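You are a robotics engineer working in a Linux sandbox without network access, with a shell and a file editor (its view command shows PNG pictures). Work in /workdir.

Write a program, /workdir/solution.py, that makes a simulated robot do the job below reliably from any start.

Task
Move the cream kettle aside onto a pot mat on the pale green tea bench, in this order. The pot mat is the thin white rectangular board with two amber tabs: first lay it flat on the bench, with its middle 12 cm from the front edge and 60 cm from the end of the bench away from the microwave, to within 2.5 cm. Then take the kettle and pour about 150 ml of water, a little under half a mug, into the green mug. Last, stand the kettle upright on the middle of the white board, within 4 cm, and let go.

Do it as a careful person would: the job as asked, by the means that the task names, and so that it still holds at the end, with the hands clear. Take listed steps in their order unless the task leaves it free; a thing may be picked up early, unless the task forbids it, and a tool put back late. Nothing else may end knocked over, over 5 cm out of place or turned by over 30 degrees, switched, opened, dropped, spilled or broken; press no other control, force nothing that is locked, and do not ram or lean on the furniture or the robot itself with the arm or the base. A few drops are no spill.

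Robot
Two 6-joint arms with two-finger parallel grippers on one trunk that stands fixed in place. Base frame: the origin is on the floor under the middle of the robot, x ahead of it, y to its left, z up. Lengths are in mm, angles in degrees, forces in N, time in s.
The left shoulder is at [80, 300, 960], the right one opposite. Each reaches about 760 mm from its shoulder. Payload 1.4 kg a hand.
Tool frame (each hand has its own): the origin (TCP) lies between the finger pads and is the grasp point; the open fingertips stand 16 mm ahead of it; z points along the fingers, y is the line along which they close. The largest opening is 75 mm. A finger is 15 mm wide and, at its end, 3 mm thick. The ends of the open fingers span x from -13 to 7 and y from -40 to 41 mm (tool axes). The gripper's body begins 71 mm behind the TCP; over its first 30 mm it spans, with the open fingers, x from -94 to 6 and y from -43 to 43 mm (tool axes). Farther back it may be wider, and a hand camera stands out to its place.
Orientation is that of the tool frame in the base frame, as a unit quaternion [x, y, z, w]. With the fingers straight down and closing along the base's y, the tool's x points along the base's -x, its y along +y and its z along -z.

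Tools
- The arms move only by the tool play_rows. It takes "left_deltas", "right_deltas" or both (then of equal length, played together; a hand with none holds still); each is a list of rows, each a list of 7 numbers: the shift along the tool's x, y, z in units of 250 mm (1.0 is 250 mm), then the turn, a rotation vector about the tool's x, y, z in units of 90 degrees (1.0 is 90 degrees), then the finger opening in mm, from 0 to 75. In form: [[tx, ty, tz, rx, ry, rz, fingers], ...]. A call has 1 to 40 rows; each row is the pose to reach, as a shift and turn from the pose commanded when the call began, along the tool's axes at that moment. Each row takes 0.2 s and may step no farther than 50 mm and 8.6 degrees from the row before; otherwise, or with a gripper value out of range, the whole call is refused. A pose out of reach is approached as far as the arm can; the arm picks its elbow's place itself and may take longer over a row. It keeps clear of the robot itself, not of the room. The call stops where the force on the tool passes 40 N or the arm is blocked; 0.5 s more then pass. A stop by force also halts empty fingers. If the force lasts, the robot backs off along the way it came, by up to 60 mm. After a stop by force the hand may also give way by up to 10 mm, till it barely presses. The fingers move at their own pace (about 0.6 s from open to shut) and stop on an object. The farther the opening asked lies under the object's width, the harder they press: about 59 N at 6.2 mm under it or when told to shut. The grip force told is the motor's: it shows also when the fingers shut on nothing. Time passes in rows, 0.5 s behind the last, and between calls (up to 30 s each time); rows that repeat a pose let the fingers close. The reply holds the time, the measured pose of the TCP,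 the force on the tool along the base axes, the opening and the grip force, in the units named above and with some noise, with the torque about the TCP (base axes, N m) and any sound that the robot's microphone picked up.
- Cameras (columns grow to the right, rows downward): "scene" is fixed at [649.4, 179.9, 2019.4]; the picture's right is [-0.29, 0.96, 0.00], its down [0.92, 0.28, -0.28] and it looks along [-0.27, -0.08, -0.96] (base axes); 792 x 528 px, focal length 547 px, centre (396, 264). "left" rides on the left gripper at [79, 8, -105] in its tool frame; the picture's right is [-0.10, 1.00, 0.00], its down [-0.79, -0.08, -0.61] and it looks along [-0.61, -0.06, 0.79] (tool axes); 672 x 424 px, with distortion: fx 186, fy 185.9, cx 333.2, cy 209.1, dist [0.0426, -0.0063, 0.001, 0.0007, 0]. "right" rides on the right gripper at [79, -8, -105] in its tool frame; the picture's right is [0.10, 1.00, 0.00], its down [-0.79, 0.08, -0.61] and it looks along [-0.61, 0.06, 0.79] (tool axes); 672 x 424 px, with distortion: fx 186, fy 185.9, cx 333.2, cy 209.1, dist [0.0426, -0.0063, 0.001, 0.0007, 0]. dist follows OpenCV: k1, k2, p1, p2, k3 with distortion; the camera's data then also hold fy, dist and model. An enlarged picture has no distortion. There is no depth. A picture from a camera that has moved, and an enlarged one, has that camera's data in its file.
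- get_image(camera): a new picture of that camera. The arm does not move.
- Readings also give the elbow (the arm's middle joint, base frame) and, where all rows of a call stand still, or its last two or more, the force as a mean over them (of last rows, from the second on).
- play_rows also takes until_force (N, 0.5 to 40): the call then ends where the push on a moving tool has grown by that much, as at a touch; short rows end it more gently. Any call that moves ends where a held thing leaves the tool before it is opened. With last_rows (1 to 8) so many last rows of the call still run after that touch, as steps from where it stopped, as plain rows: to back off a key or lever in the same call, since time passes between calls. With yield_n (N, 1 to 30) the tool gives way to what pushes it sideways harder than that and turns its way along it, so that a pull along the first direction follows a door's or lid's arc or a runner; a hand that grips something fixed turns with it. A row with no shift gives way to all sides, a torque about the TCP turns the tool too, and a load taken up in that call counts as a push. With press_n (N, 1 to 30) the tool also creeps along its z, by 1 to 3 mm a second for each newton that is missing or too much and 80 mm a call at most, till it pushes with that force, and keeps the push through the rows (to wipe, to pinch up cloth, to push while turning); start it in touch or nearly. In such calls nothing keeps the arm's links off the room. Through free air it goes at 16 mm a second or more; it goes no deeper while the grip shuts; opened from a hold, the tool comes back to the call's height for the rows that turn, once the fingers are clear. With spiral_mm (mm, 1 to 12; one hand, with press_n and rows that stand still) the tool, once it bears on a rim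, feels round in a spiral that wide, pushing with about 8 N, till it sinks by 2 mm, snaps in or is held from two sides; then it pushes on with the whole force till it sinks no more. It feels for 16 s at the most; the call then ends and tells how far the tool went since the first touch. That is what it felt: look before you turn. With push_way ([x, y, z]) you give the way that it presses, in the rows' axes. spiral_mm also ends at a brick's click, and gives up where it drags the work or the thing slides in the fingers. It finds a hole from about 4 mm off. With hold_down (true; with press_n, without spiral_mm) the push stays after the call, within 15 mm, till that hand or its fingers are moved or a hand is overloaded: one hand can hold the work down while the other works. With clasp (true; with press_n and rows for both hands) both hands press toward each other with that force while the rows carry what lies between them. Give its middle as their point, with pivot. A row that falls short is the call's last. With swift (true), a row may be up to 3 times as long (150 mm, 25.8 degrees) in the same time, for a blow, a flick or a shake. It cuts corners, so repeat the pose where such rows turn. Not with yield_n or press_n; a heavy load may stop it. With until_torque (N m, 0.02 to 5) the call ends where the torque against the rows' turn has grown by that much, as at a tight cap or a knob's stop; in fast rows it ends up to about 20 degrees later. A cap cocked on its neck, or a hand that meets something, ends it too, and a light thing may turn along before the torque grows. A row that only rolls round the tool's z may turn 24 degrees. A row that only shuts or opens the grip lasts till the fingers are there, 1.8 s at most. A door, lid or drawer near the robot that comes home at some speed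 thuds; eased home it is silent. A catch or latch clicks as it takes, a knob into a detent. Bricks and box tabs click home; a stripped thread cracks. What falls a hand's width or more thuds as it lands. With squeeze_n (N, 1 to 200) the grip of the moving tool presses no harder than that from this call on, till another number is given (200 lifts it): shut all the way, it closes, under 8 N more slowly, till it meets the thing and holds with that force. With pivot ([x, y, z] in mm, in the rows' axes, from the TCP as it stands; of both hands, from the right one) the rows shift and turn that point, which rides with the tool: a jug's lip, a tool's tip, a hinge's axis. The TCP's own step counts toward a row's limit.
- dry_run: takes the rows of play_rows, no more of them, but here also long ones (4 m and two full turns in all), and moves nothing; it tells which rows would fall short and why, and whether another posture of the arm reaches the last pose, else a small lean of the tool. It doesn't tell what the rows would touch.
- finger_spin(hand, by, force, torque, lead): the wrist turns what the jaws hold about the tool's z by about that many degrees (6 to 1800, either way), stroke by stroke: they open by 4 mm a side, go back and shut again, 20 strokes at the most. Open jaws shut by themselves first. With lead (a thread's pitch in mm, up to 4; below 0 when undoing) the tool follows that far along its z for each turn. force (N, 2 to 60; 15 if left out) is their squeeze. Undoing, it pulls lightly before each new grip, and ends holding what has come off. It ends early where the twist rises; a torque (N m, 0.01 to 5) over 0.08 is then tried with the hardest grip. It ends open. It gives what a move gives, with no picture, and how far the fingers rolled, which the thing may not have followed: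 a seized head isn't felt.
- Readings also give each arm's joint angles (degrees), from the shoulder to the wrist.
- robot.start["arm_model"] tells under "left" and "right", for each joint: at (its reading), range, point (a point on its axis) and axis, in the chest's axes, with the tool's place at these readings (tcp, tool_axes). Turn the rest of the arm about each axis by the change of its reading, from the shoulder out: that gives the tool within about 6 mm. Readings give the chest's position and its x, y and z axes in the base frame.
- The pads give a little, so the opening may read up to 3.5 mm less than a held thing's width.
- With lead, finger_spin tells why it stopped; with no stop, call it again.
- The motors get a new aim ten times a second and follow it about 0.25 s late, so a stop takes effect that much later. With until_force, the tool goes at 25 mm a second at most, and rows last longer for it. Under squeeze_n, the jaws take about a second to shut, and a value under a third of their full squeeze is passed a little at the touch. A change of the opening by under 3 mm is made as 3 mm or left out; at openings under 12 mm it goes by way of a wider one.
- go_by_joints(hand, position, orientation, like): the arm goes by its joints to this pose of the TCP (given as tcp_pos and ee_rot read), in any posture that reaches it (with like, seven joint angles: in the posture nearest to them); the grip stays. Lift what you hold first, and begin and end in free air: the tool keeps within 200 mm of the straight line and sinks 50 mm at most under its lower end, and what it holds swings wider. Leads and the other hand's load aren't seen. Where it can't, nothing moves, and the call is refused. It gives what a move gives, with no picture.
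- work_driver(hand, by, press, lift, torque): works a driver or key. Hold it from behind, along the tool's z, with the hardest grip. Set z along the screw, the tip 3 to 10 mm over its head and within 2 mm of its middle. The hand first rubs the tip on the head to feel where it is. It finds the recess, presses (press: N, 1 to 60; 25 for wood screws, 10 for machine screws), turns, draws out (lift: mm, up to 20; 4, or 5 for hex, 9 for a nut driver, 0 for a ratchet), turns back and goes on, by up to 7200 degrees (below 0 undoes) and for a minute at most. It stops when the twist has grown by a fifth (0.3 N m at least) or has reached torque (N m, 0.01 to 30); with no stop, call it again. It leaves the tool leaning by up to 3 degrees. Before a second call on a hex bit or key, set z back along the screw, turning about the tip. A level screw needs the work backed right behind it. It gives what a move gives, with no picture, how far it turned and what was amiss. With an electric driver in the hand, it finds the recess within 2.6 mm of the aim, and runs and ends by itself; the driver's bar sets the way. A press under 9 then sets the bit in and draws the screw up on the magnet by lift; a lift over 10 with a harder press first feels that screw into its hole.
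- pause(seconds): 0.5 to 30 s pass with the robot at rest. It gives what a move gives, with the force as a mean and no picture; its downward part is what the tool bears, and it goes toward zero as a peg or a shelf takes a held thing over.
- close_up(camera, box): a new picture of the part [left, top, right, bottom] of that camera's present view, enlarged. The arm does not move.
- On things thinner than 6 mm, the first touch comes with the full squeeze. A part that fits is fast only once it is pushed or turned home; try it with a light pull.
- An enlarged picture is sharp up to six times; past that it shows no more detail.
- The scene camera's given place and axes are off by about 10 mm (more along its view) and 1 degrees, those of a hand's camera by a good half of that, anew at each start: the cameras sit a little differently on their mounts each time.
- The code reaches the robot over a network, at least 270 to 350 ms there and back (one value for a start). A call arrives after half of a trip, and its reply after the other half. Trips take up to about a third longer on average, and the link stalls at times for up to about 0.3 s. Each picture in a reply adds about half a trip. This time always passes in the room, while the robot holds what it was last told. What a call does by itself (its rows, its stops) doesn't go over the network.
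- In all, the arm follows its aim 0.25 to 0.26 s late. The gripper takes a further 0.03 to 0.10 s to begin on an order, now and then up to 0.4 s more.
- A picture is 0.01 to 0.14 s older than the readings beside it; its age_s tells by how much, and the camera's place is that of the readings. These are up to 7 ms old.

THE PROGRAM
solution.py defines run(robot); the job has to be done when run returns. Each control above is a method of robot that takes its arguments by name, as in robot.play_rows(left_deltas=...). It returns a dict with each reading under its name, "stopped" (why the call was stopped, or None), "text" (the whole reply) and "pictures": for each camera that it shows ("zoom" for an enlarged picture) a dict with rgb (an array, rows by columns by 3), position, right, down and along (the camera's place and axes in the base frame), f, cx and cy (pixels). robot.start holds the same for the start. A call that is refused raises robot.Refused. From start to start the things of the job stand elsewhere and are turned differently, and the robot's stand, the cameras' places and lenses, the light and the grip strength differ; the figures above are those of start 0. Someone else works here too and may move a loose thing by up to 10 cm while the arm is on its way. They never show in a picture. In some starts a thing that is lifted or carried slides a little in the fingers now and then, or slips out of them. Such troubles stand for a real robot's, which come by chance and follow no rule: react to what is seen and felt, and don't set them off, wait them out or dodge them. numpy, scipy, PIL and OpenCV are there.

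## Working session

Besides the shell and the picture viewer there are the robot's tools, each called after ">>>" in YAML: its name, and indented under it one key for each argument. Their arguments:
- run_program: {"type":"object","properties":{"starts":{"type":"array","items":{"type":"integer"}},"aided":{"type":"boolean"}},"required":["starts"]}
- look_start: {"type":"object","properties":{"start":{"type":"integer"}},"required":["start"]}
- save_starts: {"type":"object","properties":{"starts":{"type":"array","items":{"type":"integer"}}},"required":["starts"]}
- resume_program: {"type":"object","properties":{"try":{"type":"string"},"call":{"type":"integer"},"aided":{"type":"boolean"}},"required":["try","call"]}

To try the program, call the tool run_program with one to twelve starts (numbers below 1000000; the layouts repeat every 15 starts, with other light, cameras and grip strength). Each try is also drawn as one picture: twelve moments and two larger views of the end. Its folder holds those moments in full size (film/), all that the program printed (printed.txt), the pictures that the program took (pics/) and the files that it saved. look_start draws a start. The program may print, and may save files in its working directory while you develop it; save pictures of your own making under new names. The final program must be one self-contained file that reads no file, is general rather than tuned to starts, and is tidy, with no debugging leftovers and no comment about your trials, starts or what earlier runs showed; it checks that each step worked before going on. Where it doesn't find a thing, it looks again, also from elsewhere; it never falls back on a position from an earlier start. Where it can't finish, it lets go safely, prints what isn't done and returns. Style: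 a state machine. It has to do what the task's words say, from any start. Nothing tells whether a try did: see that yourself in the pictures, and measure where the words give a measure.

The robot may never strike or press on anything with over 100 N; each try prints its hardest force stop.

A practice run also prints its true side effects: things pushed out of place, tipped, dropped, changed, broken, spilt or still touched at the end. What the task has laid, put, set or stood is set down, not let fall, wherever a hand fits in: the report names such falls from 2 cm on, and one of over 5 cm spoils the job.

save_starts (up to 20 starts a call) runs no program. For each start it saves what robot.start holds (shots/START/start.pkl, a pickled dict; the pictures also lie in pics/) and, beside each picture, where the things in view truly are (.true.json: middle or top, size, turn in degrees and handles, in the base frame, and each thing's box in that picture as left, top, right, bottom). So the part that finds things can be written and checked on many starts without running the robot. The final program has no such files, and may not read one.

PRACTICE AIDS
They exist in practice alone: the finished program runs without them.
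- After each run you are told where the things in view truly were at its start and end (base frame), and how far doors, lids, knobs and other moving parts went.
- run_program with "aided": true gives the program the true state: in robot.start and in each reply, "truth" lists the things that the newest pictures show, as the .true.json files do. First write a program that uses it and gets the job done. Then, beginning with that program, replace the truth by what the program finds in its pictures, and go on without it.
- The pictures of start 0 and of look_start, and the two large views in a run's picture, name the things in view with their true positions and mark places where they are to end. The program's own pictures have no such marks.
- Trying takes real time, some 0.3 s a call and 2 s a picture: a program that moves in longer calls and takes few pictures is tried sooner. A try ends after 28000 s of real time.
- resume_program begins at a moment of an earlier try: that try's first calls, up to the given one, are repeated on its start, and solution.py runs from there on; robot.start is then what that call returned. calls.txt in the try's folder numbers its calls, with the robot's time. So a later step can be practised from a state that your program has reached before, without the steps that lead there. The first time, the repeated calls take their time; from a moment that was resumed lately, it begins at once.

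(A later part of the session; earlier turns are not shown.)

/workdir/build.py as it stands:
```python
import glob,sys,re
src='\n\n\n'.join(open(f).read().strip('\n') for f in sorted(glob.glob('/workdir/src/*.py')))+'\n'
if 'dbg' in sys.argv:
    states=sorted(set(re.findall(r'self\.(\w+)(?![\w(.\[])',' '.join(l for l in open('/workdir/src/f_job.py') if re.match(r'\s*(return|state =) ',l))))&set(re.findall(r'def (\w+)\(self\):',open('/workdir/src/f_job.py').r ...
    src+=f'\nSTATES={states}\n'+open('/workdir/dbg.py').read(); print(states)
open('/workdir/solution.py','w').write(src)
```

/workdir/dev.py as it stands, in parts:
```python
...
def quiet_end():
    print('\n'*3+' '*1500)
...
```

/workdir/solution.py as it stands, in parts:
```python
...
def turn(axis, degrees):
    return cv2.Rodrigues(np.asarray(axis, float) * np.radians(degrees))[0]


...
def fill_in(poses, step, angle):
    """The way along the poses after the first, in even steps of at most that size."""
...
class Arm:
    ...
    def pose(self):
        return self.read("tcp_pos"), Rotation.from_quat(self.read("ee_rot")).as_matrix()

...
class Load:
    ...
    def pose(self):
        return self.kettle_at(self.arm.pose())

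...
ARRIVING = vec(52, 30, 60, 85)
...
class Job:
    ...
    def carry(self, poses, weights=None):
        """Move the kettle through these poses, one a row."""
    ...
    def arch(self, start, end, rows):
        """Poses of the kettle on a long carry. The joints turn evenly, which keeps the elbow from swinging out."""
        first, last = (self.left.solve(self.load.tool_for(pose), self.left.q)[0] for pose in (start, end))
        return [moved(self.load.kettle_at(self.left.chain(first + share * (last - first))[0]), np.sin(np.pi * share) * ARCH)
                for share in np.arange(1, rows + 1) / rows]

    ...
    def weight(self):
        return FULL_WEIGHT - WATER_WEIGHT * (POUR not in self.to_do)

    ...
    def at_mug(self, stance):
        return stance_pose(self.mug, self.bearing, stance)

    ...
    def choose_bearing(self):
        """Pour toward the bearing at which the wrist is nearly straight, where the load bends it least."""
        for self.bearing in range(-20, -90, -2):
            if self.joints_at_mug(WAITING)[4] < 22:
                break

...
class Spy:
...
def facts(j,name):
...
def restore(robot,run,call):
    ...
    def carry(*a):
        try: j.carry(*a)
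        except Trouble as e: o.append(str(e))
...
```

```bash
cd /workdir && ls runs | tail -30; for r in runs/029_start11 runs/030* runs/031* runs/032* runs/033* runs/034* runs/035*; do echo "== $r"; cut -c1-330 $r/printed.txt | grep -v '^\s*$' | head -24; done
```

```text
026_start34
026_start35
026_start36
026_start37
026_start38
026_start40
026_start42
026_start44
027_start2
027_start6
028_start0
028_start1
028_start11
028_start13
028_start2
028_start3
028_start4
028_start8
029_start11
029_start3
029_start4
029_start5
029_start7
029_start9
030_start11
031_start11
032_start11
033_start11
034_start11
035_start11
== runs/029_start11
3 7.2 [survey] mat true [ -31. -130.] yaw -90.0 est [ -24.1 -130.7] Mat@s2:0.81/122 Mat@r3:0.77/86 Bench@r3:0.60/107
11 32.1 [slide_mat] mat true [-12. -21.] yaw -90.0 Mat@r5:0.78/104
14 36.7 [survey] mat true [-12. -21.] yaw -90.0 est [ -6.7 -23.8] Mat@s13:0.81/122 Mat@r14:0.79/113 Bench@r14:0.62/108
23 59.4 [slide_mat] mat true [3. 2.] yaw -90.0 Mat@r16:0.79/105
27 75.8 [survey] mat true [3. 2.] yaw -90.0 est [ 7.3 -1.9] Mat@s25:0.81/122 Mat@r26:0.80/121 Bench@r26:0.62/106
28 75.8 [find_mug] mug err [-6.7  2.6] Mug@s28:0.40/62
30 84.5 [find_kettle] K [688. 118. 916.] est-true [-9.8  5.4  1.5] [-0. -0.  1.] tcp-in-K [-188.8  -84.3  141.1] gap 52.0 Kettle@s29:0.62/118
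36 92.7 [approach] K [688. 118. 916.] est-true [6.3 4.3 0.7] [ 1.2 -0.6  0.5] tcp-in-K [  24.9 -118.9  115.3] gap 52.0 Kettle@l31:0.76/151 Kettle@l33:0.78/131 Kettle@l35:0.73/102
38 94.8 [grip] K [688. 119. 916.] est-true [3.3 5.4 2.1] [1.3 0.4 0. ] tcp-in-K [  24.8 -121.7  116.2] gap 20.3 trk [-0.1 -2.5  2.5] lead 9 gap 20.3 Kettle@l38:0.62/52
39 104.2 [lift] lip true [  75.6 -157.1  135.6] est [-56.4 -28.5 161.4] tilt 55.0 rot err [ 12.2 -40.3  40.7] trk [-9.8  1.   6.7] lead 33 gap 21.3
45 117.5 [line_up] lip true [  74.  -154.7  122.2] est [-61.2 -30.4 142.1] tilt 58.2 rot err [ 11.6 -40.3  40.6] trk [-3.4  0.4  0.5] lead 38 gap 21.3 bearing -66 view [  34.6   32.6   28.1   46.1   36.4 -104.3]
47 117.5 [aim] mug err [-6.4  1.3] lip true [  74.  -154.7  122.2] est [-62.5 -30.1 142.1] tilt 58.2 rot err [ 11.6 -40.3  40.6] Mug@s46:0.57/53 Mug@r47:0.60/82 Kettle@s46:0.21/80! Kettle@r47:0.40/50!
52 139.2 [line_up] lip true [  74.7 -151.1  125.3] est [-62.2 -29.4 146. ] tilt 57.6 rot err [ 11.2 -40.6  40.4] trk [-2.8  0.3  3.3] lead 37 gap 21.3 bearing -66 view [  35.    31.1   34.    39.4   37.7 -100.4]
54 139.2 [aim] mug err [-6.4  0.8] lip true [  74.7 -151.1  125.3] est [-62.6 -29.2 146. ] tilt 57.6 rot err [ 11.2 -40.6  40.4] Mug@s53:0.55/50 Mug@r54:0.60/81 Kettle@s53:0.20/71! Kettle@r54:0.45/45!
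59 161.5 [line_up] lip true [  74.5 -152.5  125.2] est [-62.5 -29.  146.6] tilt 57.9 rot err [ 11.4 -41.3  40.3] trk [-2.8  0.9  3.6] lead 37 gap 21.3 bearing -66 view [  32.3   24.3   44.1   36.5   28.2 -105.8]
61 161.5 [aim] mug err [-5.1  1.7] lip true [  74.5 -152.5  125.2] est [-62.2 -30.5 146.6] tilt 57.9 rot err [ 11.4 -41.3  40.3] Mug@s60:0.60/62 Mug@r61:0.62/82 Kettle@s60:0.21/71! Kettle@r61:0.36/53!
66 184.1 [line_up] lip true [  75.4 -150.7  125.1] est [-60.1 -28.  146.2] tilt 57.9 rot err [ 11.3 -41.2  40.2] trk [-1.7  0.8  3.5] lead 36 gap 21.3 bearing -66 view [  34.    16.2   52.    40.5   34.  -105.8]
68 184.1 [aim] mug err [-6.9  1.3] lip true [  75.4 -150.7  125.1] est [-59.7 -26.3 146.2] tilt 57.9 rot err [ 11.3 -41.2  40.2] Mug@s67:0.60/62 Mug@r68:0.61/82 Kettle@s67:0.20/68! Kettle@r68:0.28/61!
74 206.3 [line_up] lip true [  76.4 -148.8  118.3] est [-59.5 -25.7 138.9] tilt 59.1 rot err [ 11.3 -41.1  40.1] trk [4.2 0.4 0.8] lead 31 gap 21.3 bearing -66 view [ 39.8  35.4  21.   47.9  56.1 -95.4]
76 206.3 [aim] mug err [-5.2  2.1] lip true [  77.  -148.5  118.2] est [-59.4 -27.5 138.9] tilt 58.8 rot err [ 11.  -41.1  40.2] Mug@s75:0.53/48 Mug@r76:0.55/82 Kettle@s75:0.19/71! Kettle@r76:0.25/45!
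Step 'line_up' failed: it was tried too often.
   >> 78 222.7 ['heard: click']
80 222.7 [hover] K [407.3 -53.7 943.4] tilt 32.8 est-true [-5.4 38.7 44.8] [ 15.3 -35.   43.4] trk [-1.8 17.4 11.9] lead 37 gap 21.6 Kettle@s79:0.30/121! Kettle@r80:0.32/59! Mat@s79:0.31/74! Mat@s79:0.23/52!
84 236.4 [set_down] 
== runs/030_start11
tcp in K [  13.5 -103.5  145.8] rot [ 13.6 -40.6  40.8] gap 21.3 grip 51.6 base None 
== runs/031_start11
Traceback (most recent call last):
  File "solution.py", line 1271, in run
    j.lift=lift; j.run(); quiet_end(); print('n',j.robot.n)
                 ~~~~~^^
  File "solution.py", line 788, in run
    state = state()
  File "solution.py", line 1254, in g
    save_state(self,name)
    ~~~~~~~~~~^^^^^^^^^^^
  File "solution.py", line 1239, in save_state
    pickle.dump(SNAPS,open('states.pkl','wb'))
    ~~~~~~~~~~~^^^^^^^^^^^^^^^^^^^^^^^^^^^^^^^
AttributeError: Can't get local object 'run.<locals>.lift'
== runs/032_start11
3 7.2 [survey] mat true [ -31. -130.] yaw -90.0 est [ -24.1 -130.8] Mat@s2:0.81/122 Mat@r3:0.77/86 Bench@r3:0.61/107
10 30.6 [slide_mat] mat true [ 2. -4.] yaw -91.0 Mat@r5:0.79/104
14 46.5 [survey] mat true [ 2. -4.] yaw -91.0 est [ 6.4 -6.1] Mat@s12:0.81/122 Mat@r13:0.80/121 Bench@r13:0.62/108
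15 46.5 [find_mug] mug err [-6.4  1.8] Mug@s15:0.41/61
17 55.1 [find_kettle] K [688. 118. 916.] est-true [-10.    5.2   1.5] [-0.  -0.   1.1] tcp-in-K [-189.1  -86.7  140.6] gap 52.0 Kettle@s16:0.62/118
23 63.3 [approach] K [688. 118. 916.] est-true [6.2 4.5 0.7] [ 1.1 -0.6  0.5] tcp-in-K [  24.9 -118.2  116.4] gap 52.0 Kettle@l18:0.76/152 Kettle@l20:0.78/131 Kettle@l22:0.72/101
25 65.5 [grip] K [688. 119. 916.] est-true [3.7 4.9 1.9] [1.2 0.3 0. ] tcp-in-K [  24.4 -121.9  117. ] gap 20.5 seat [  24.4 -121.9  117. ] [ 1.1 -0.8 -0.4] grip 52.1 trk [-0.5 -3.   3.1] lead 10 gap 20.5 Kettle@l25:0.62/49
   >> 26 70.7 ['stopped in row 15 (left hand): the arm was blocked; the commanded pose is now the measured one']
the left arm was stopped with the kettle
n 26 k 15 seat [   6.2 -101.3  137.4] [ 21.  -30.1  63.6] grip 51.6 K [678.7  68.8 961.5] [-10.8  37.9 -77.4] aim [ 682.4  121.4 1010.1] [ -0.  -0. -16.] base [687.0, 119.0, 912.0] F [-6.2  3.2 -2.6] gap 21.8
Traceback (most recent call last):
  File "solution.py", line 1255, in g
    try: return f(self)
                ~^^^^^^
  File "solution.py", line 964, in lift
    self.carry(way, np.minimum(self.weight(), self.left.weight + 2 * np.arange(1, len(way) + 1)))
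    ~~~~~~~~~~^^^^^^^^^^^^^^^^^^^^^^^^^^^^^^^^^^^^^^^^^^^^^^^^^^^^^^^^^^^^^^^^^^^^^^^^^^^^^^^^^^^
  File "solution.py", line 1274, in carry
    print('n',self.robot.n,'k',k,seat(self),'K',K,rotvec(Rk),'aim',poses[k-1][0],rotvec(poses[k-1][1]),'base',T.get('kettle base',{}).get('centre'),'F',self.left.read('force'),'gap',self.left.read('finger_gap')); raise Done
                                                                                                                                                                                                                     ^^^^^^^^^^
<run_path>.Done
26 70.7 [lift] lip true [296.8 330.7  84.4] est [100.3 269.3 221.6] tilt 36.3 rot err [ 19.5 -30.1  63.8] seat [   6.2 -101.3  137.4] [ 21.  -30.1  63.6] grip 51.6 trk [0. 0. 0.] lead 0 gap 21.8
== runs/033_start11
   >> 1 69.0 ['stopped in row 8 (left hand): the arm was blocked; the commanded pose is now the measured one']
   >> 3 73.9 ['stopped in row 8 (left hand): the arm was blocked; the commanded pose is now the measured one']
   >> 5 79.8 ['stopped in row 12 (left hand): the arm was blocked; the commanded pose is now the measured one']
   >> 7 86.4 ['stopped in row 16 (left hand): the arm was blocked; the commanded pose is now the measured one']
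10 seat [  23.8 -123.6  117.8] [ 1.2 -0.9 -0.6] grip 52.7 K [685.6 122.  917. ] [0.  0.9 0.3] gap 20.5 stopped in row 8 (left hand): the arm wa
  down seat [  24.3 -125.4  117. ] [ 1.  -1.4 -0.6] grip 51.9 K [687.  122.4 916.4] [0.2 0.3 0.2] gap 20.5 
25 seat [  24.1 -123.5  118. ] [ 1.2 -0.3 -2. ] grip 52.2 K [676.4 114.6 921.4] [1.9 3.3 0.1] gap 20.3 stopped in row 8 (left hand): the arm wa
  down seat [  25.4 -122.   118.1] [ 1.4 -1.3 -1.8] grip 52.1 K [685.5 115.  916. ] [-0.  -0.   1.2] gap 20.3 
45 seat [  20.6 -107.7  131.6] [  6.2 -18.4  32.5] grip 52.8 K [697.6 113.9 941.3] [  0.1  21.4 -32. ] gap 20.8 stopped in row 12 (left hand): the arm w
  down seat [  25.9 -108.1  131.9] [  5.7 -26.1  29.1] grip 51.8 K [696.8 111.4 941.5] [ -2.8  20.9 -28.8] gap 20.8 
65 seat [  21.3 -106.9  132.2] [  6.4 -19.   32.9] grip 51.8 K [697.6 110.8 942.8] [ -2.1  22.8 -32.8] gap 20.8 stopped in row 16 (left hand): the arm w
  down seat [  27.  -105.9  132.8] [  6.5 -26.6  30.6] grip 52.5 K [697.  107.  941.6] [ -4.1  20.7 -29.8] gap 20.5 
== runs/034_start11
   >> 7 94.2 ['stopped in row 29 (left hand): the arm was blocked; the commanded pose is now the measured one']
Traceback (most recent call last):
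  File "solution.py", line 1290, in run
    def run(robot): trial(robot,'032_start11',25,[None,(24,0,-4,-4),(24,0,-4,-4),(14,10,-4,-4)])
                    ~~~~~^^^^^^^^^^^^^^^^^^^^^^^^^^^^^^^^^^^^^^^^^^^^^^^^^^^^^^^^^^^^^^^^^^^^^^^
  File "solution.py", line 1279, in trial
    H=tool_axes(az,2,roll); L.go(join((K,Rk),(Kettle.GRIP+depth*H[:,2]+vec(0,4,up),H)),step=10); L.settle(); L.hold(5,opening=0); j.load=Load(L,TK())
                            ~~~~^^^^^^^^^^^^^^^^^^^^^^^^^^^^^^^^^^^^^^^^^^^^^^^^^^^^^^^^^^^^^^^
  File "solution.py", line 184, in go
    return self.follow(self.solve_way(fill_in([self.aim, *poses], step, angle)), **options)
                       ~~~~~~~~~~~~~~^^^^^^^^^^^^^^^^^^^^^^^^^^^^^^^^^^^^^^^^^^
  File "solution.py", line 178, in solve_way
    raise Trouble(f"the {self.side} arm does not reach {np.round(pose[0])}")
<run_path>.Trouble: the left arm does not reach [ 639.   21. 1103.]
== runs/035_start11
(20, 0, -4, 2, 0) [  20.8 -123.4  115.7] F52: 3[ 1 -1  0]z937 4[ 1 -1  0] 4[ 1 -1  0] 4[ 1 -1  0] 4[1 0 0]
(20, 0, -4, 2, 0) [  21.1 -122.6  113.3] F52: 5[1 0 1]z934 5[1 0 0] 4[1 0 0] 5[1 0 0] 5[1 0 0]
(10, 0, -4, 2, 0) [   9.9 -121.5  112.5] F52: 5[1 0 1]z935 4[1 0 0] 5[1 0 1] 5[1 0 1] 4[1 0 1]
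(20, 0, -4, 2, 10) [  20.2 -122.3  113.2] F52: 2[1 0 0]z943 3[1 0 0] 3[1 0 0] 3[ 1 -1 -1] 3[ 1 -1 -1]
(32, 0, -4, 2, 0) [  30.4 -123.6  114.2] F52: 5[ 0 -1  0]z938 4[ 0 -1  0] 5[ 0 -1  0] 4[ 0 -1  0] 4[ 0 -1  0]
(20, 0, -4, 2, 0) [  20.8 -123.4  115.7] F52: 3[ 1 -1  0]z937 4[ 1 -1  0] 4[ 1 -1  0] 4[ 1 -1  0] 4[1 0 0]
(20, 0, -4, 2, 0) [  21.1 -122.6  113.3] F52: 5[1 0 1]z934 5[1 0 0] 4[1 0 0] 5[1 0 0] 5[1 0 0]
(10, 0, -4, 2, 0) [   9.9 -121.5  112.5] F52: 5[1 0 1]z935 4[1 0 0] 5[1 0 1] 5[1 0 1] 4[1 0 1]
(20, 0, -4, 2, 10) [  20.2 -122.3  113.2] F52: 2[1 0 0]z943 3[1 0 0] 3[1 0 0] 3[ 1 -1 -1] 3[ 1 -1 -1]
(32, 0, -4, 2, 0) [  30.4 -123.6  114.2] F52: 5[ 0 -1  0]z938 4[ 0 -1  0] 5[ 0 -1  0] 4[ 0 -1  0] 4[ 0 -1  0]
```

```bash
cd /workdir && cat tmp/tail3.py; cat dev.py | head -80; ls runs/035*/ runs/035*/film
```

```text
def trial(robot,grips):
    def init(self,robot,arms): self.robot=robot
    Eyes.__init__=init; j=Job(Spy(robot)); L=j.left; o=[]
    def TK(): return true_k({'truth':j.robot.truth})
    def rel(): K,Rk=TK(); p,R=L.pose(); return Rk.T@(p-K),Rk.T@R
    def carry(*a):
        try: j.carry(*a)
        except Trouble as e: o.append(str(e))
    j.robot.get_image(camera='scene'); L.opening=52
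    try:
      for depth,up,az,pitch,lean in grips:
        K,Rk=TK(); H=tool_axes(az,pitch,-4); P=join((K,Rk),(Kettle.GRIP+depth*H[:,2]+vec(0,4,up),H))
        L.go(moved(P,-45*P[1][:,2]),P,step=12,opening=52); L.settle(); L.hold(5,opening=0); j.load=Load(L,TK())
        s0=rel(); start=j.load.pose(); top=(start[0]+35*Z,turn(Y,-lean)@start[1]); line=f"{depth,up,az,pitch,lean} {s0[0]} F{L.read('grip_force'):.0f}:"
        way=[start]*3+fill_in([start,top],5.1,5); carry(way,np.minimum(13.5,2*np.arange(1,len(way)+1.)))
        for k in range(5):
            s=rel(); line+=f" {norm(s[0]-s0[0]):.0f}{np.round(rotvec(s[1]@s0[1].T)).astype(int)}"
            if k==0: line+=f"z{TK()[0][2]:.0f}"
            if norm(rotvec(s[1]@s0[1].T))>25: break
            L.hold(4)
        o.append(line); print(line)
        j.load.seat=join(undo(L.pose()),TK()); j.load.offset=np.zeros(3); j.load.skew=np.eye(3)
        home=upright((430,-40,902),-15+.8*rotvec(s[1]@s0[1].T)[2]*-1); way=fill_in([j.load.aim(),moved(home,25*Z),home],6,3)+[home]*6
        carry(way,np.r_[np.full(len(way)-6,13.5),11,8,6,4,2,0]); L.follow([L.joints()]*2,np.zeros(2)); L.hold(5,opening=52)
    except Trouble as e: o.append(str(e))
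    quiet_end(); print('\n'.join(o))
import glob,os
np_print=None
for f in sorted(glob.glob('/workdir/src/[a-y]_*.py')): exec(compile(open(f).read(),f,'exec'))
np.set_printoptions(precision=1,suppress=True,linewidth=200)
def things(r):
    T={}
    for o in r.get('truth',[]):
        if o['name'] not in T or ('centre' in o and o['centre'][1]>T[o['name']]['centre'][1]): T[o['name']]=o
    return T
def show(a,tag=''):
    p,R=a.pose(); r=a.reply
    extra=[l for l in r['text'].split('\n') if not l.startswith(('left_','right_','chest','time_s','left joints','right joints'))]
    print(f"[{tag}] t={r['time_s']} p={p} err={p-a.aim[0]} dR={rotvec(R@a.aim[1].T)} F={a.read('force')} gap={a.read('finger_gap')} lead={norm(p-a.command[0]):.0f} q={a.joints()} dq={a.joints()-a.q} trim={a.trim} {extra or ''}")
def kt(r):
    T=things(r); k=T.get('kettle')
    if k: print('      kettle',k['centre'],'yaw',k['yaw'],'tilt',k['tilt'],'h',k['handles'][0],'lid',T.get('kettle lid',{}).get('centre'),T.get('kettle lid',{}).get('handles'),T.get('kettle lid',{}).get('axis'))
def true_mug(T):
    m=T['mug']; c=np.array(m['centre'])-19*heading(m['yaw']); c[2]=995; return c
SP=vec(0,78,194)
def true_k(r):
    T=things(r); lid=T['kettle lid']; x=np.array(lid['axis']); x/=norm(x)
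    h=np.array(T['kettle']['handles'][0]); d=np.array(lid['handles'][0])-h; d/=norm(d); x-=d*(d@x); x/=norm(x)
    a=np.arctan2(109,138); n=np.cross(x,d); y=d*np.cos(a)-n*np.sin(a); R=np.c_[x,y,np.cross(x,y)]
    return h-R@vec(0,-125,113),R
import sys
def quiet_end():
    print('\n'*3+' '*1500)
def ticket(name):
    for i in range(1000):
        try: os.mkdir(f'/workdir/tmp/ticket_{name}_{i}'); return i
        except FileExistsError: pass
def extra(r): return [l[:200] for l in r['text'].split('\n') if not l.startswith(('left_','right_','chest','time_s','left joints','right joints'))] or ''
import json
from PIL import Image
def load_pic(path):
    d=json.load(open(path[:-4]+'.json')); d={k:(np.array(v) if isinstance(v,list) else v) for k,v in d.items()}
    d['rgb']=np.array(Image.open(path).convert('RGB')); return d
def draw(view,items,zoom=1,box=None):
    im=np.clip(np.exp(view.tone)-15,0,255).astype(np.uint8); im=np.clip(im*(1.0 if im.mean()>110 else 120/im.mean()),0,255).astype(np.uint8)
    o=np.zeros(2)
    if box is not None:
        box=np.clip(np.array(box).astype(int),0,[*view.size,*view.size]); im=im[box[1]:box[3],box[0]:box[2]]; o=box[:2]
    im=np.ascontiguousarray(cv2.resize(im,None,fx=zoom,fy=zoom,interpolation=cv2.INTER_CUBIC))
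    for t in items:
        if t is None: continue
        if isinstance(t,Marks):
            px=view.project(t.thing.world(t.points)); col=[(0,255,0) if a>.5 else (255,0,0) for a in t.agreement()]
        else: px=view.trace(t)[1]; col=[(255,255,0)]*len(px)
        for p,c in zip(px,col): cv2.circle(im,tuple(np.round(((p-o+.5)*zoom-.5)*8).astype(int)),10,c,-1,cv2.LINE_AA,3)
    return im
def sheet(ims,cols,path,width=1600):
    h=max(i.shape[0] for i in ims); w=max(i.shape[1] for i in ims); rows=-(-len(ims)//cols)
    M=np.zeros((h*rows,w*cols,3),np.uint8)
    for k,i in enumerate(ims): M[k//cols*h:k//cols*h+i.shape[0],k%cols*w:k%cols*w+i.shape[1]]=i
    if M.shape[1]>width: M=cv2.resize(M,None,fx=width/M.shape[1],fy=width/M.shape[1],interpolation=cv2.INTER_AREA)
    Image.fromarray(M).save(path)
runs/035_start11/:
calls.txt
film
film.png
pics
printed.txt
solution.py

runs/035_start11/film:
00_95s.png
01_118s.png
02_139s.png
03_161s.png
04_184s.png
05_206s.png
06_222s.png
07_237s.png
08_265s.png
09_295s.png
10_330s.png
11_357s.png
```

```bash
cd /workdir && ls shots | head -30; ls shots/11 shots/11/pics; python3 - <<'E'
import json
for s in (11,3,0):
    d=json.load(open(f'/workdir/shots/{s}/pics/000_scene.true.json')) 
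    d=d if isinstance(d,list) else d.get('things',d)
    print(s)
    for o in d: print('  ',{k:v for k,v in o.items() if k not in('box',)})
E
ls runs/033_start11/pics runs/033_start11/film
```

```text
0
1
10
11
12
13
14
15
16
17
18
19
2
3
4
5
6
7
8
9
shots/11:
pics
start.pkl

shots/11/pics:
000_left.json
000_left.png
000_left.true.json
000_right.json
000_right.png
000_right.true.json
000_scene.json
000_scene.png
000_scene.true.json
11
   {'name': 'place mat blank', 'centre': [419.0, -180.0, 902.0], 'size': [200.0, 150.0, 4.0], 'yaw': -90.0, 'tilt': 0, 'foot_top_z': [900.0, 904.0]}
   {'name': 'tea bench', 'top': [608.0, 100.0, 900.0], 'size': [1460.0, 520.0], 'yaw': -90.0}
   {'name': 'kettle', 'centre': [688.0, 87.0, 1014.0], 'size': [219.0, 156.0, 196.0], 'yaw': -90.0, 'tilt': 0, 'foot_top_z': [916.0, 1112.0], 'handles': [[688.0, -7.0, 1029.0]]}
   {'name': 'mug', 'centre': [445.0, 179.0, 947.0], 'size': [116.0, 78.0, 95.0], 'yaw': 7.0, 'tilt': 0, 'foot_top_z': [900.0, 995.0], 'handles': [[498.0, 186.0, 955.0]]}
   {'name': 'microwave timer dial', 'centre': [438.0, 417.0, 997.0], 'handles': [[438.0, 417.0, 997.0]], 'moves': 'turns', 'axis': [1.0, 0.0, 0.0], 'pivot': [452.0, 417.0, 997.0], 'now': 0.0, 'shut_open': [0.0, 300.0]}
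   {'name': 'teaspoon', 'centre': [370.0, -460.0, 907.0], 'size': [140.0, 29.0, 14.0], 'yaw': -90.0, 'tilt': 0, 'foot_top_z': [900.0, 914.0], 'handles': [[370.0, -441.0, 907.0]]}
   {'name': 'microwave power dial', 'centre': [438.0, 417.0, 1094.0], 'handles': [[438.0, 417.0, 1094.0]], 'moves': 'turns', 'axis': [1.0, 0.0, 0.0], 'pivot': [452.0, 417.0, 1094.0], 'now': 180.0, 'shut_open': [0.0, 180.0]}
   {'name': 'kitchen scale tare button', 'centre': [442.0, -495.0, 919.0], 'handles': [[442.0, -495.0, 921.0]], 'moves': 'slides', 'axis': [0.0, 0.0, -1.0], 'now': -0.0, 'shut_open': [0.0, 2.0]}
   {'name': 'kitchen scale', 'centre': [528.0, -440.0, 909.0], 'size': [170.0, 220.0, 18.0], 'yaw': -90.0, 'tilt': 0, 'foot_top_z': [900.0, 918.0]}
   {'name': 'tea bench first drawer', 'centre': [511.0, 430.0, 797.0], 'handles': [[316.0, 430.0, 815.0]], 'moves': 'slides', 'axis': [-1.0, 0.0, 0.0], 'now': 0.0, 'shut_open': [0.0, 320.0]}
   {'name': 'microwave door', 'centre': [466.0, 646.0, 1041.0], 'handles': [[414.0, 501.0, 1041.0]], 'moves': 'turns', 'axis': [0.0, 0.0, -1.0], 'pivot': [452.0, 818.0, 1035.0], 'now': 0.0, 'shut_open': [0.0, 100.0]}
   {'name': 'kettle switch', 'centre': [591.0, 63.0, 938.0], 'handles': [[587.0, 60.0, 942.0]], 'moves': 'turns', 'axis': [0.5, -0.87, 0.0], 'pivot': [625.0, 82.0, 938.0], 'now': 0.0, 'shut_open': [0.0, 14.0]}
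   {'name': 'tea bench second drawer', 'centre': [511.0, -230.0, 797.0], 'handles': [[316.0, -230.0, 815.0]], 'moves': 'slides', 'axis': [-1.0, 0.0, 0.0], 'now': 0.0, 'shut_open': [0.0, 320.0]}
   {'name': 'toaster browning dial', 'centre': [540.0, -170.0, 938.0], 'handles': [[539.0, -170.0, 938.0]], 'moves': 'turns', 'axis': [1.0, 0.0, 0.0], 'pivot': [545.0, -170.0, 938.0], 'now': 100.0, 'shut_open': [0.0, 250.0]}
   {'name': 'kitchen door lever', 'centre': [-31.0, 563.0, 1021.0], 'handles': [[44.0, 601.0, 1022.0]], 'moves': 'turns', 'axis': [-0.99, -0.1, 0.0], 'pivot': [-7.0, 526.0, 1020.0], 'now': -0.0, 'shut_open': [0.0, 40.0]}
   {'name': 'kettle lid', 'centre': [689.0, 115.0, 1115.0], 'handles': [[688.0, 131.0, 1138.0]], 'moves': 'turns', 'axis': [1.0, 0.0, 0.0], 'pivot': [688.0, 56.0, 1115.0], 'now': -0.0, 'shut_open': [0.0, 82.0]}
3
   {'name': 'place mat blank', 'centre': [436.0, -195.0, 902.0], 'size': [200.0, 150.0, 4.0], 'yaw': -90.0, 'tilt': 0, 'foot_top_z': [900.0, 904.0]}
   {'name': 'tea bench', 'top': [608.0, 100.0, 900.0], 'size': [1460.0, 520.0], 'yaw': -90.0}
   {'name': 'kettle', 'centre': [688.0, 87.0, 1014.0], 'size': [219.0, 156.0, 196.0], 'yaw': -90.0, 'tilt': 0, 'foot_top_z': [916.0, 1112.0], 'handles': [[688.0, -7.0, 1029.0]]}
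   {'name': 'mug', 'centre': [488.0, 242.0, 947.0], 'size': [116.0, 78.0, 95.0], 'yaw': -6.0, 'tilt': 0, 'foot_top_z': [900.0, 995.0], 'handles': [[541.0, 236.0, 955.0]]}
   {'name': 'microwave timer dial', 'centre': [438.0, 417.0, 997.0], 'handles': [[438.0, 417.0, 997.0]], 'moves': 'turns', 'axis': [1.0, 0.0, 0.0], 'pivot': [452.0, 417.0, 997.0], 'now': 0.0, 'shut_open': [0.0, 300.0]}
   {'name': 'microwave power dial', 'centre': [438.0, 417.0, 1094.0], 'handles': [[438.0, 417.0, 1094.0]], 'moves': 'turns', 'axis': [1.0, 0.0, 0.0], 'pivot': [452.0, 417.0, 1094.0], 'now': 180.0, 'shut_open': [0.0, 180.0]}
   {'name': 'teaspoon', 'centre': [370.0, -461.0, 907.0], 'size': [140.0, 29.0, 14.0], 'yaw': -90.0, 'tilt': 0, 'foot_top_z': [900.0, 914.0], 'handles': [[370.0, -442.0, 907.0]]}
   {'name': 'kitchen scale tare button', 'centre': [442.0, -496.0, 919.0], 'handles': [[442.0, -496.0, 921.0]], 'moves': 'slides', 'axis': [0.0, 0.0, -1.0], 'now': -0.0, 'shut_open': [0.0, 2.0]}
   {'name': 'kitchen scale', 'centre': [528.0, -441.0, 909.0], 'size': [170.0, 220.0, 18.0], 'yaw': -90.0, 'tilt': 0, 'foot_top_z': [900.0, 918.0]}
   {'name': 'tea bench first drawer', 'centre': [511.0, 430.0, 797.0], 'handles': [[316.0, 430.0, 815.0]], 'moves': 'slides', 'axis': [-1.0, 0.0, 0.0], 'now': 0.0, 'shut_open': [0.0, 320.0]}
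   {'name': 'microwave door', 'centre': [466.0, 646.0, 1041.0], 'handles': [[414.0, 501.0, 1041.0]], 'moves': 'turns', 'axis': [0.0, 0.0, -1.0], 'pivot': [452.0, 818.0, 1035.0], 'now': 0.0, 'shut_open': [0.0, 100.0]}
   {'name': 'kettle switch', 'centre': [591.0, 63.0, 938.0], 'handles': [[587.0, 60.0, 942.0]], 'moves': 'turns', 'axis': [0.5, -0.87, 0.0], 'pivot': [625.0, 82.0, 938.0], 'now': 0.0, 'shut_open': [0.0, 14.0]}
   {'name': 'tea bench second drawer', 'centre': [511.0, -230.0, 797.0], 'handles': [[316.0, -230.0, 815.0]], 'moves': 'slides', 'axis': [-1.0, 0.0, 0.0], 'now': 0.0, 'shut_open': [0.0, 320.0]}
   {'name': 'toaster browning dial', 'centre': [540.0, -171.0, 938.0], 'handles': [[539.0, -171.0, 938.0]], 'moves': 'turns', 'axis': [1.0, 0.0, 0.0], 'pivot': [545.0, -171.0, 938.0], 'now': 100.0, 'shut_open': [0.0, 250.0]}
   {'name': 'kettle lid', 'centre': [689.0, 115.0, 1115.0], 'handles': [[688.0, 131.0, 1138.0]], 'moves': 'turns', 'axis': [1.0, 0.0, 0.0], 'pivot': [688.0, 56.0, 1115.0], 'now': -0.0, 'shut_open': [0.0, 82.0]}
   {'name': 'kettle base', 'centre': [688.0, 118.0, 911.0], 'size': [179.0, 179.0, 23.0], 'yaw': -90.0, 'tilt': 0, 'foot_top_z': [900.0, 923.0]}
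0
   {'name': 'place mat blank', 'centre': [381.0, -196.0, 902.0], 'size': [200.0, 150.0, 4.0], 'yaw': -90.0, 'tilt': 0, 'foot_top_z': [900.0, 904.0]}
   {'name': 'tea bench', 'top': [608.0, 200.0, 900.0], 'size': [1460.0, 520.0], 'yaw': -90.0}
   {'name': 'kettle', 'centre': [688.0, 187.0, 1014.0], 'size': [219.0, 156.0, 196.0], 'yaw': -90.0, 'tilt': 0, 'foot_top_z': [916.0, 1112.0], 'handles': [[688.0, 93.0, 1029.0]]}
   {'name': 'mug', 'centre': [435.0, 381.0, 947.0], 'size': [116.0, 78.0, 95.0], 'yaw': 84.0, 'tilt': 0, 'foot_top_z': [900.0, 995.0], 'handles': [[440.0, 434.0, 955.0]]}
   {'name': 'teaspoon', 'centre': [343.0, -420.0, 907.0], 'size': [140.0, 29.0, 14.0], 'yaw': -90.0, 'tilt': 0, 'foot_top_z': [900.0, 914.0], 'handles': [[343.0, -401.0, 907.0]]}
   {'name': 'kitchen scale tare button', 'centre': [415.0, -455.0, 919.0], 'handles': [[415.0, -455.0, 921.0]], 'moves': 'slides', 'axis': [0.0, 0.0, -1.0], 'now': -0.0, 'shut_open': [0.0, 2.0]}
   {'name': 'microwave timer dial', 'centre': [438.0, 517.0, 997.0], 'handles': [[438.0, 517.0, 997.0]], 'moves': 'turns', 'axis': [1.0, 0.0, 0.0], 'pivot': [452.0, 517.0, 997.0], 'now': 0.0, 'shut_open': [0.0, 300.0]}
   {'name': 'microwave power dial', 'centre': [438.0, 517.0, 1094.0], 'handles': [[438.0, 517.0, 1094.0]], 'moves': 'turns', 'axis': [1.0, 0.0, 0.0], 'pivot': [452.0, 517.0, 1094.0], 'now': 180.0, 'shut_open': [0.0, 180.0]}
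   {'name': 'kitchen scale', 'centre': [501.0, -400.0, 909.0], 'size': [170.0, 220.0, 18.0], 'yaw': -90.0, 'tilt': 0, 'foot_top_z': [900.0, 918.0]}
   {'name': 'kettle switch', 'centre': [591.0, 163.0, 938.0], 'handles': [[587.0, 160.0, 942.0]], 'moves': 'turns', 'axis': [0.5, -0.87, 0.0], 'pivot': [625.0, 182.0, 938.0], 'now': 0.0, 'shut_open': [0.0, 14.0]}
   {'name': 'tea bench first drawer', 'centre': [511.0, 530.0, 797.0], 'handles': [[316.0, 530.0, 815.0]], 'moves': 'slides', 'axis': [-1.0, 0.0, 0.0], 'now': 0.0, 'shut_open': [0.0, 320.0]}
   {'name': 'kettle lid', 'centre': [689.0, 215.0, 1115.0], 'handles': [[688.0, 231.0, 1138.0]], 'moves': 'turns', 'axis': [1.0, 0.0, 0.0], 'pivot': [688.0, 156.0, 1115.0], 'now': -0.0, 'shut_open': [0.0, 82.0]}
   {'name': 'kettle base', 'centre': [688.0, 218.0, 911.0], 'size': [179.0, 179.0, 23.0], 'yaw': -90.0, 'tilt': 0, 'foot_top_z': [900.0, 923.0]}
   {'name': 'toaster browning dial', 'centre': [513.0, -130.0, 938.0], 'handles': [[512.0, -130.0, 938.0]], 'moves': 'turns', 'axis': [1.0, 0.0, 0.0], 'pivot': [518.0, -130.0, 938.0], 'now': 100.0, 'shut_open': [0.0, 250.0]}
   {'name': 'toaster cancel button', 'centre': [516.0, -70.0, 938.0], 'handles': [[514.0, -70.0, 938.0]], 'moves': 'slides', 'axis': [1.0, 0.0, 0.0], 'now': -0.0, 'shut_open': [0.0, 2.0]}
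runs/033_start11/film:
00_0s.png
01_7s.png
02_19s.png
03_26s.png
04_35s.png
05_47s.png
06_61s.png
07_69s.png
08_76s.png
09_82s.png
10_88s.png
11_89s.png

runs/033_start11/pics:
033_left.json
033_left.png
```

```bash
cd /workdir && rm -f tmp/a.png && python3 - <<'E'
from PIL import Image
import glob
fs=['runs/033_start11/film/06_61s.png','runs/033_start11/film/08_76s.png','runs/033_start11/film/09_82s.png','runs/033_start11/film/11_89s.png']
ims=[Image.open(f).convert('RGB') for f in fs]; print(ims[0].size)
w,h=ims[0].size
M=Image.new('RGB',(2*w,2*h))
for k,i in enumerate(ims): M.paste(i,(k%2*w,k//2*h))
M.thumbnail((1600,1200)); M.save('tmp/a.png')
E
cat tmp/tail1.py | head -40
```

```text
(640, 400)
class Done(Exception): pass
def cut(k):
    f=Job.carry
    def carry(self,poses,weights=None):
        try: f(self,poses[:k],weights[:k])
        except Trouble as e: print(e)
        quiet_end(); T=things({'truth':self.robot.truth}); K,Rk=true_k({'truth':self.robot.truth})
        print('n',self.robot.n,'k',k,seat(self),'K',K,rotvec(Rk),'aim',poses[k-1][0],rotvec(poses[k-1][1]),'base',T.get('kettle base',{}).get('centre'),'F',self.left.read('force'),'gap',self.left.read('finger_gap')); raise Done
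    Job.carry=carry
```

View /workdir/tmp/a.png

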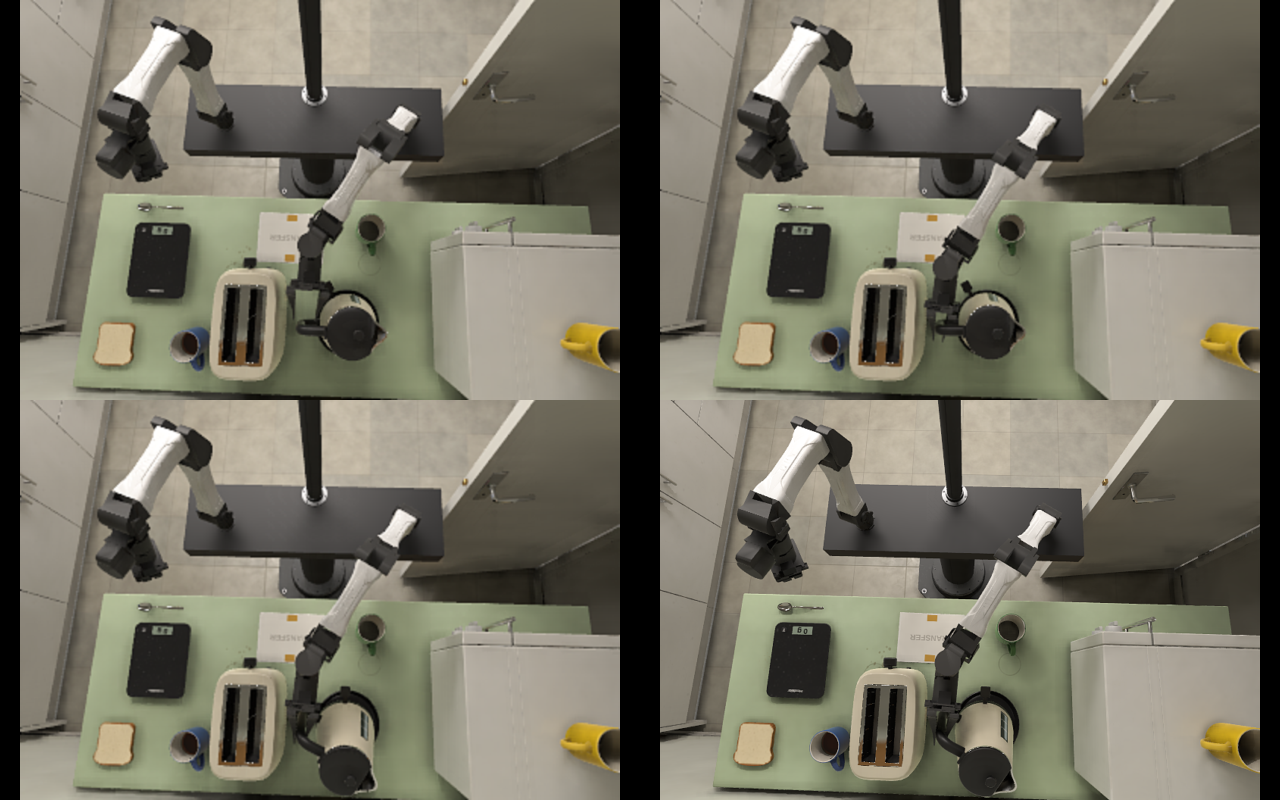

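```bash
cd /workdir && for r in runs/02[4-9]_*; do a=$(grep -m1 '\[grip\]' $r/printed.txt | grep -o 'tcp-in-K \[[^]]*\] gap [0-9.]*'); b=$(grep -m1 '\[lift\]' $r/printed.txt | grep -o 'rot err \[[^]]*\]'); g=$(grep -m1 '\[lift\]' $r/printed.txt | grep -o 'gap [0-9.]*' | head -1); k=$(grep -m1 '\[grip\]' $r/printed.txt | grep -o ' K \[[^]]*\]'); echo "$r $k $a | $b $g"; done; head -40 runs/029_start11/calls.txt | cut -c1-200
```

```text
runs/024_start0   |  
runs/024_start6   |  
runs/024_start7   |  
runs/025_start0   |  
runs/025_start7   |  
runs/026_start30   |  
runs/026_start31   |  
runs/026_start32   |  
runs/026_start33   |  
runs/026_start34   |  
runs/026_start35   |  
runs/026_start36   |  
runs/026_start37   |  
runs/026_start38   |  
runs/026_start40   |  
runs/026_start42   |  
runs/026_start44   |  
runs/027_start2   |  
runs/027_start6  K [688.  121.4 916.4] tcp-in-K [  17.4 -124.3  125.5] gap 20.8 | rot err [ 2.2 -0.2  1. ] gap 20.6
runs/028_start0  K [688. 219. 916.] tcp-in-K [  14.  -121.3  127.9] gap 20.7 | rot err [ 2.   1.7 -2.5] gap 20.7
runs/028_start1  K [688. 270. 916.] tcp-in-K [  23.4 -121.4  112.3] gap 20.5 | rot err [-0.3 -2.2  2.9] gap 20.3
runs/028_start11   |  
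runs/028_start13  K [688. 121. 916.] tcp-in-K [  26.8 -123.   112.2] gap 20.5 | rot err [-1.8 -4.9  1. ] gap 20.5
runs/028_start2  K [688. 221. 916.] tcp-in-K [  14.1 -123.9  126.2] gap 20.7 | rot err [ 2.5  0.2 -0.7] gap 20.6
runs/028_start3  K [687.2 121.  916. ] tcp-in-K [  32.7 -124.7   97.9] gap 20.5 | rot err [-0.2 -1.   1.9] gap 20.5
runs/028_start4  K [688.2 121.  916. ] tcp-in-K [  16.4 -124.7  124.2] gap 20.4 | rot err [ 1.5 -5.9  5.7] gap 20.4
runs/028_start8  K [688. 169. 916.] tcp-in-K [  20.4 -119.6  122.7] gap 20.9 | rot err [ 1.8 -3.8  3.7] gap 20.7
runs/029_start11  K [688. 119. 916.] tcp-in-K [  24.8 -121.7  116.2] gap 20.3 | rot err [ 12.2 -40.3  40.7] gap 21.3
runs/029_start3  K [688. 121. 916.] tcp-in-K [  33.  -124.6  101.3] gap 20.3 | rot err [-4.7 -5.9  3.8] gap 20.2
runs/029_start4   |  
runs/029_start5  K [688. 170. 916.] tcp-in-K [  30.9 -121.4  105.7] gap 20.2 | rot err [-2.  -1.1  0.6] gap 20.2
runs/029_start7  K [688. 221. 916.] tcp-in-K [  24.4 -126.3  114.1] gap 20.4 | rot err [ -1.  -11.1   3.7] gap 20.7
runs/029_start9  K [688. 119. 916.] tcp-in-K [  21.3 -118.9  122.3] gap 20.2 | rot err [ 2.4  2.6 -1.3] gap 20.2
1 7.2 s play_rows
2 7.5 s get_image
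3 8.0 s get_image
4 19.8 s play_rows
5 20.1 s get_image
6 22.9 s play_rows
7 26.1 s play_rows
8 27.9 s play_rows
9 29.0 s play_rows
10 30.4 s play_rows
11 32.1 s play_rows
12 36.7 s play_rows
13 37.0 s get_image
14 37.5 s get_image
15 47.0 s play_rows
16 47.3 s get_image
17 50.0 s play_rows
18 51.6 s play_rows
19 53.5 s play_rows
20 55.1 s play_rows
21 56.4 s play_rows
22 57.8 s play_rows
23 59.4 s play_rows
24 64.0 s play_rows
25 64.4 s get_image
26 64.8 s get_image
27 75.8 s play_rows
28 76.1 s get_image
29 76.8 s get_image
30 84.5 s play_rows
31 84.8 s get_image
32 87.8 s play_rows
33 88.1 s get_image
34 90.3 s play_rows
35 90.7 s get_image
36 92.7 s play_rows
37 94.8 s play_rows
38 95.1 s get_image
39 104.2 s play_rows
40 105.4 s play_rows
```

```bash
cd /workdir && cat > tmp/tail4.py <<'E'
LEAN=10
def run(robot):
    j,name=restore(robot,'032_start11',25); self=j
    j.robot.truth=robot.start.get('truth',[])
    self.choose_bearing()
    place, axes = start = self.load.pose()
    off, over, clear = ((place + shift, turn(Y,-lean)@turn(Z, angle) @ axes) for shift, angle, lean in ((45 * Z, -4, LEAN), (72 * Z, -10, LEAN), (95 * Z - 10 * X, -16, LEAN)))
    way = [start] * 3 + fill_in([start, off], 5.8, 5) + fill_in([off, over, clear], 15, 5) + self.arch(clear, self.at_mug(ARRIVING), 24)
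    try: self.carry(way, np.minimum(self.weight(), self.left.weight + 2 * np.arange(1, len(way) + 1)))
    except Trouble as e: print(e)
    quiet_end(); print(len(way),facts(j,'lift'))
E
python3 build.py dbg >/dev/null && cat tmp/tail4.py >> solution.py
```

```text
(no output)
```

>>> resume_program:
  try: "032_start11"
  call: 25
  aided: true

```text
start 11: the program ran to its end; ended at 75 s after 1 calls; force stops 0; side effects: kettle tipped; kettle is still touched; kettle doesn't lie flat; picture: runs/036_start11/film.png
truly, at the start (base frame, mm): place mat blank middle [419.0, -180.0, 902.0], turned -90.0 degrees; tea bench top [608.0, 100.0, 900.0], turned -90.0 degrees; kettle middle [688.0, 87.0, 1014.0], turned -90.0 degrees; mug middle [445.0, 179.0, 947.0], turned 7.0 degrees; microwave timer dial middle [438.0, 417.0, 997.0], turned to 0.0 degrees (shut 0.0, open 300.0); teaspoon middle [370.0, -460.0, 907.0], turned -90.0 degrees; microwave power dial middle [438.0, 417.0, 1094.0], turned to 180.0 degrees (shut 0.0, open 180.0); kitchen scale tare button middle [442.0, -495.0, 919.0], slid to -0.0 (shut 0.0, open 2.0); kitchen scale middle [528.0, -440.0, 909.0], turned -90.0 degrees; tea bench first drawer middle [511.0, 430.0, 797.0], slid to 0.0 (shut 0.0, open 320.0); microwave door middle [466.0, 646.0, 1041.0], turned to 0.0 degrees (shut 0.0, open 100.0); kettle switch middle [591.0, 63.0, 938.0], turned to 0.0 degrees (shut 0.0, open 14.0); tea bench second drawer middle [511.0, -230.0, 797.0], slid to 0.0 (shut 0.0, open 320.0); toaster browning dial middle [540.0, -170.0, 938.0], turned to 100.0 degrees (shut 0.0, open 250.0); kitchen door lever middle [-31.0, 563.0, 1021.0], turned to -0.0 degrees (shut 0.0, open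 40.0); kettle lid middle [689.0, 115.0, 1115.0], turned to -0.0 degrees (shut 0.0, open 82.0)
truly, at the end (base frame, mm): place mat blank middle [452.0, -54.0, 902.0], turned -91.0 degrees; tea bench top [608.0, 100.0, 900.0], turned -90.0 degrees; kettle middle [209.0, 130.0, 1164.0], turned 147.0 degrees; mug middle [445.0, 179.0, 947.0], turned 7.0 degrees; kettle lid middle [300.0, 94.0, 1202.0], turned to -0.0 degrees (shut 0.0, open 82.0); teaspoon middle [370.0, -460.0, 907.0], turned -90.0 degrees; kitchen scale tare button middle [442.0, -495.0, 919.0], slid to -0.0 (shut 0.0, open 2.0); kitchen scale middle [528.0, -440.0, 909.0], turned -90.0 degrees; microwave power dial middle [438.0, 417.0, 1094.0], turned to 180.0 degrees (shut 0.0, open 180.0); tea bench second drawer middle [511.0, -230.0, 797.0], slid to 0.0 (shut 0.0, open 320.0)
truly, parts that move: microwave timer dial turns from 0 (shut) to 300 (open) degrees: 0 at the start, 0 to 0 on the way, 0 at the end; microwave power dial turns from 0 (shut) to 180 (open) degrees: 180 at the start, 180 to 180 on the way, 180 at the end; kitchen scale tare button slides from 0 (shut) to 2 (open) mm: -0 at the start, -0 to -0 on the way, -0 at the end; tea bench first drawer slides from 0 (shut) to 320 (open) mm: 0 at the start, 0 to 0 on the way, 0 at the end; microwave door turns from 0 (shut) to 100 (open) degrees: 0 at the start, 0 to 0 on the way, 0 at the end; kettle switch turns from 0 (shut) to 14 (open) degrees: 0 at the start, 0 to 0 on the way, -0 at the end; tea bench second drawer slides from 0 (shut) to 320 (open) mm: 0 at the start, 0 to 0 on the way, 0 at the end; toaster browning dial turns from 0 (shut) to 250 (open) degrees: 100 at the start, 100 to 100 on the way, 100 at the end
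   >> 1 74.7 ['heard: click']



                                                                                                                                                                                                                                                                                                                                                                                                                                                                                                                                                                                                                                                                                                                                                                                                                                                                                                                                                                                                                                                                                                                                                                                                                                                                                                                                                                                                                                                                                                                                                            
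39 lip true [  62.7 -124.7  137.7] est [-57.2 -32.7 153.1] tilt 53.6 rot err [  7.4 -32.6  33.7] seat [  17.5 -106.3  142.4] [  8.7 -33.1  33.6] grip 51.8 trk [-9.6 -0.6  5.7] lead 34 gap 21.1
```

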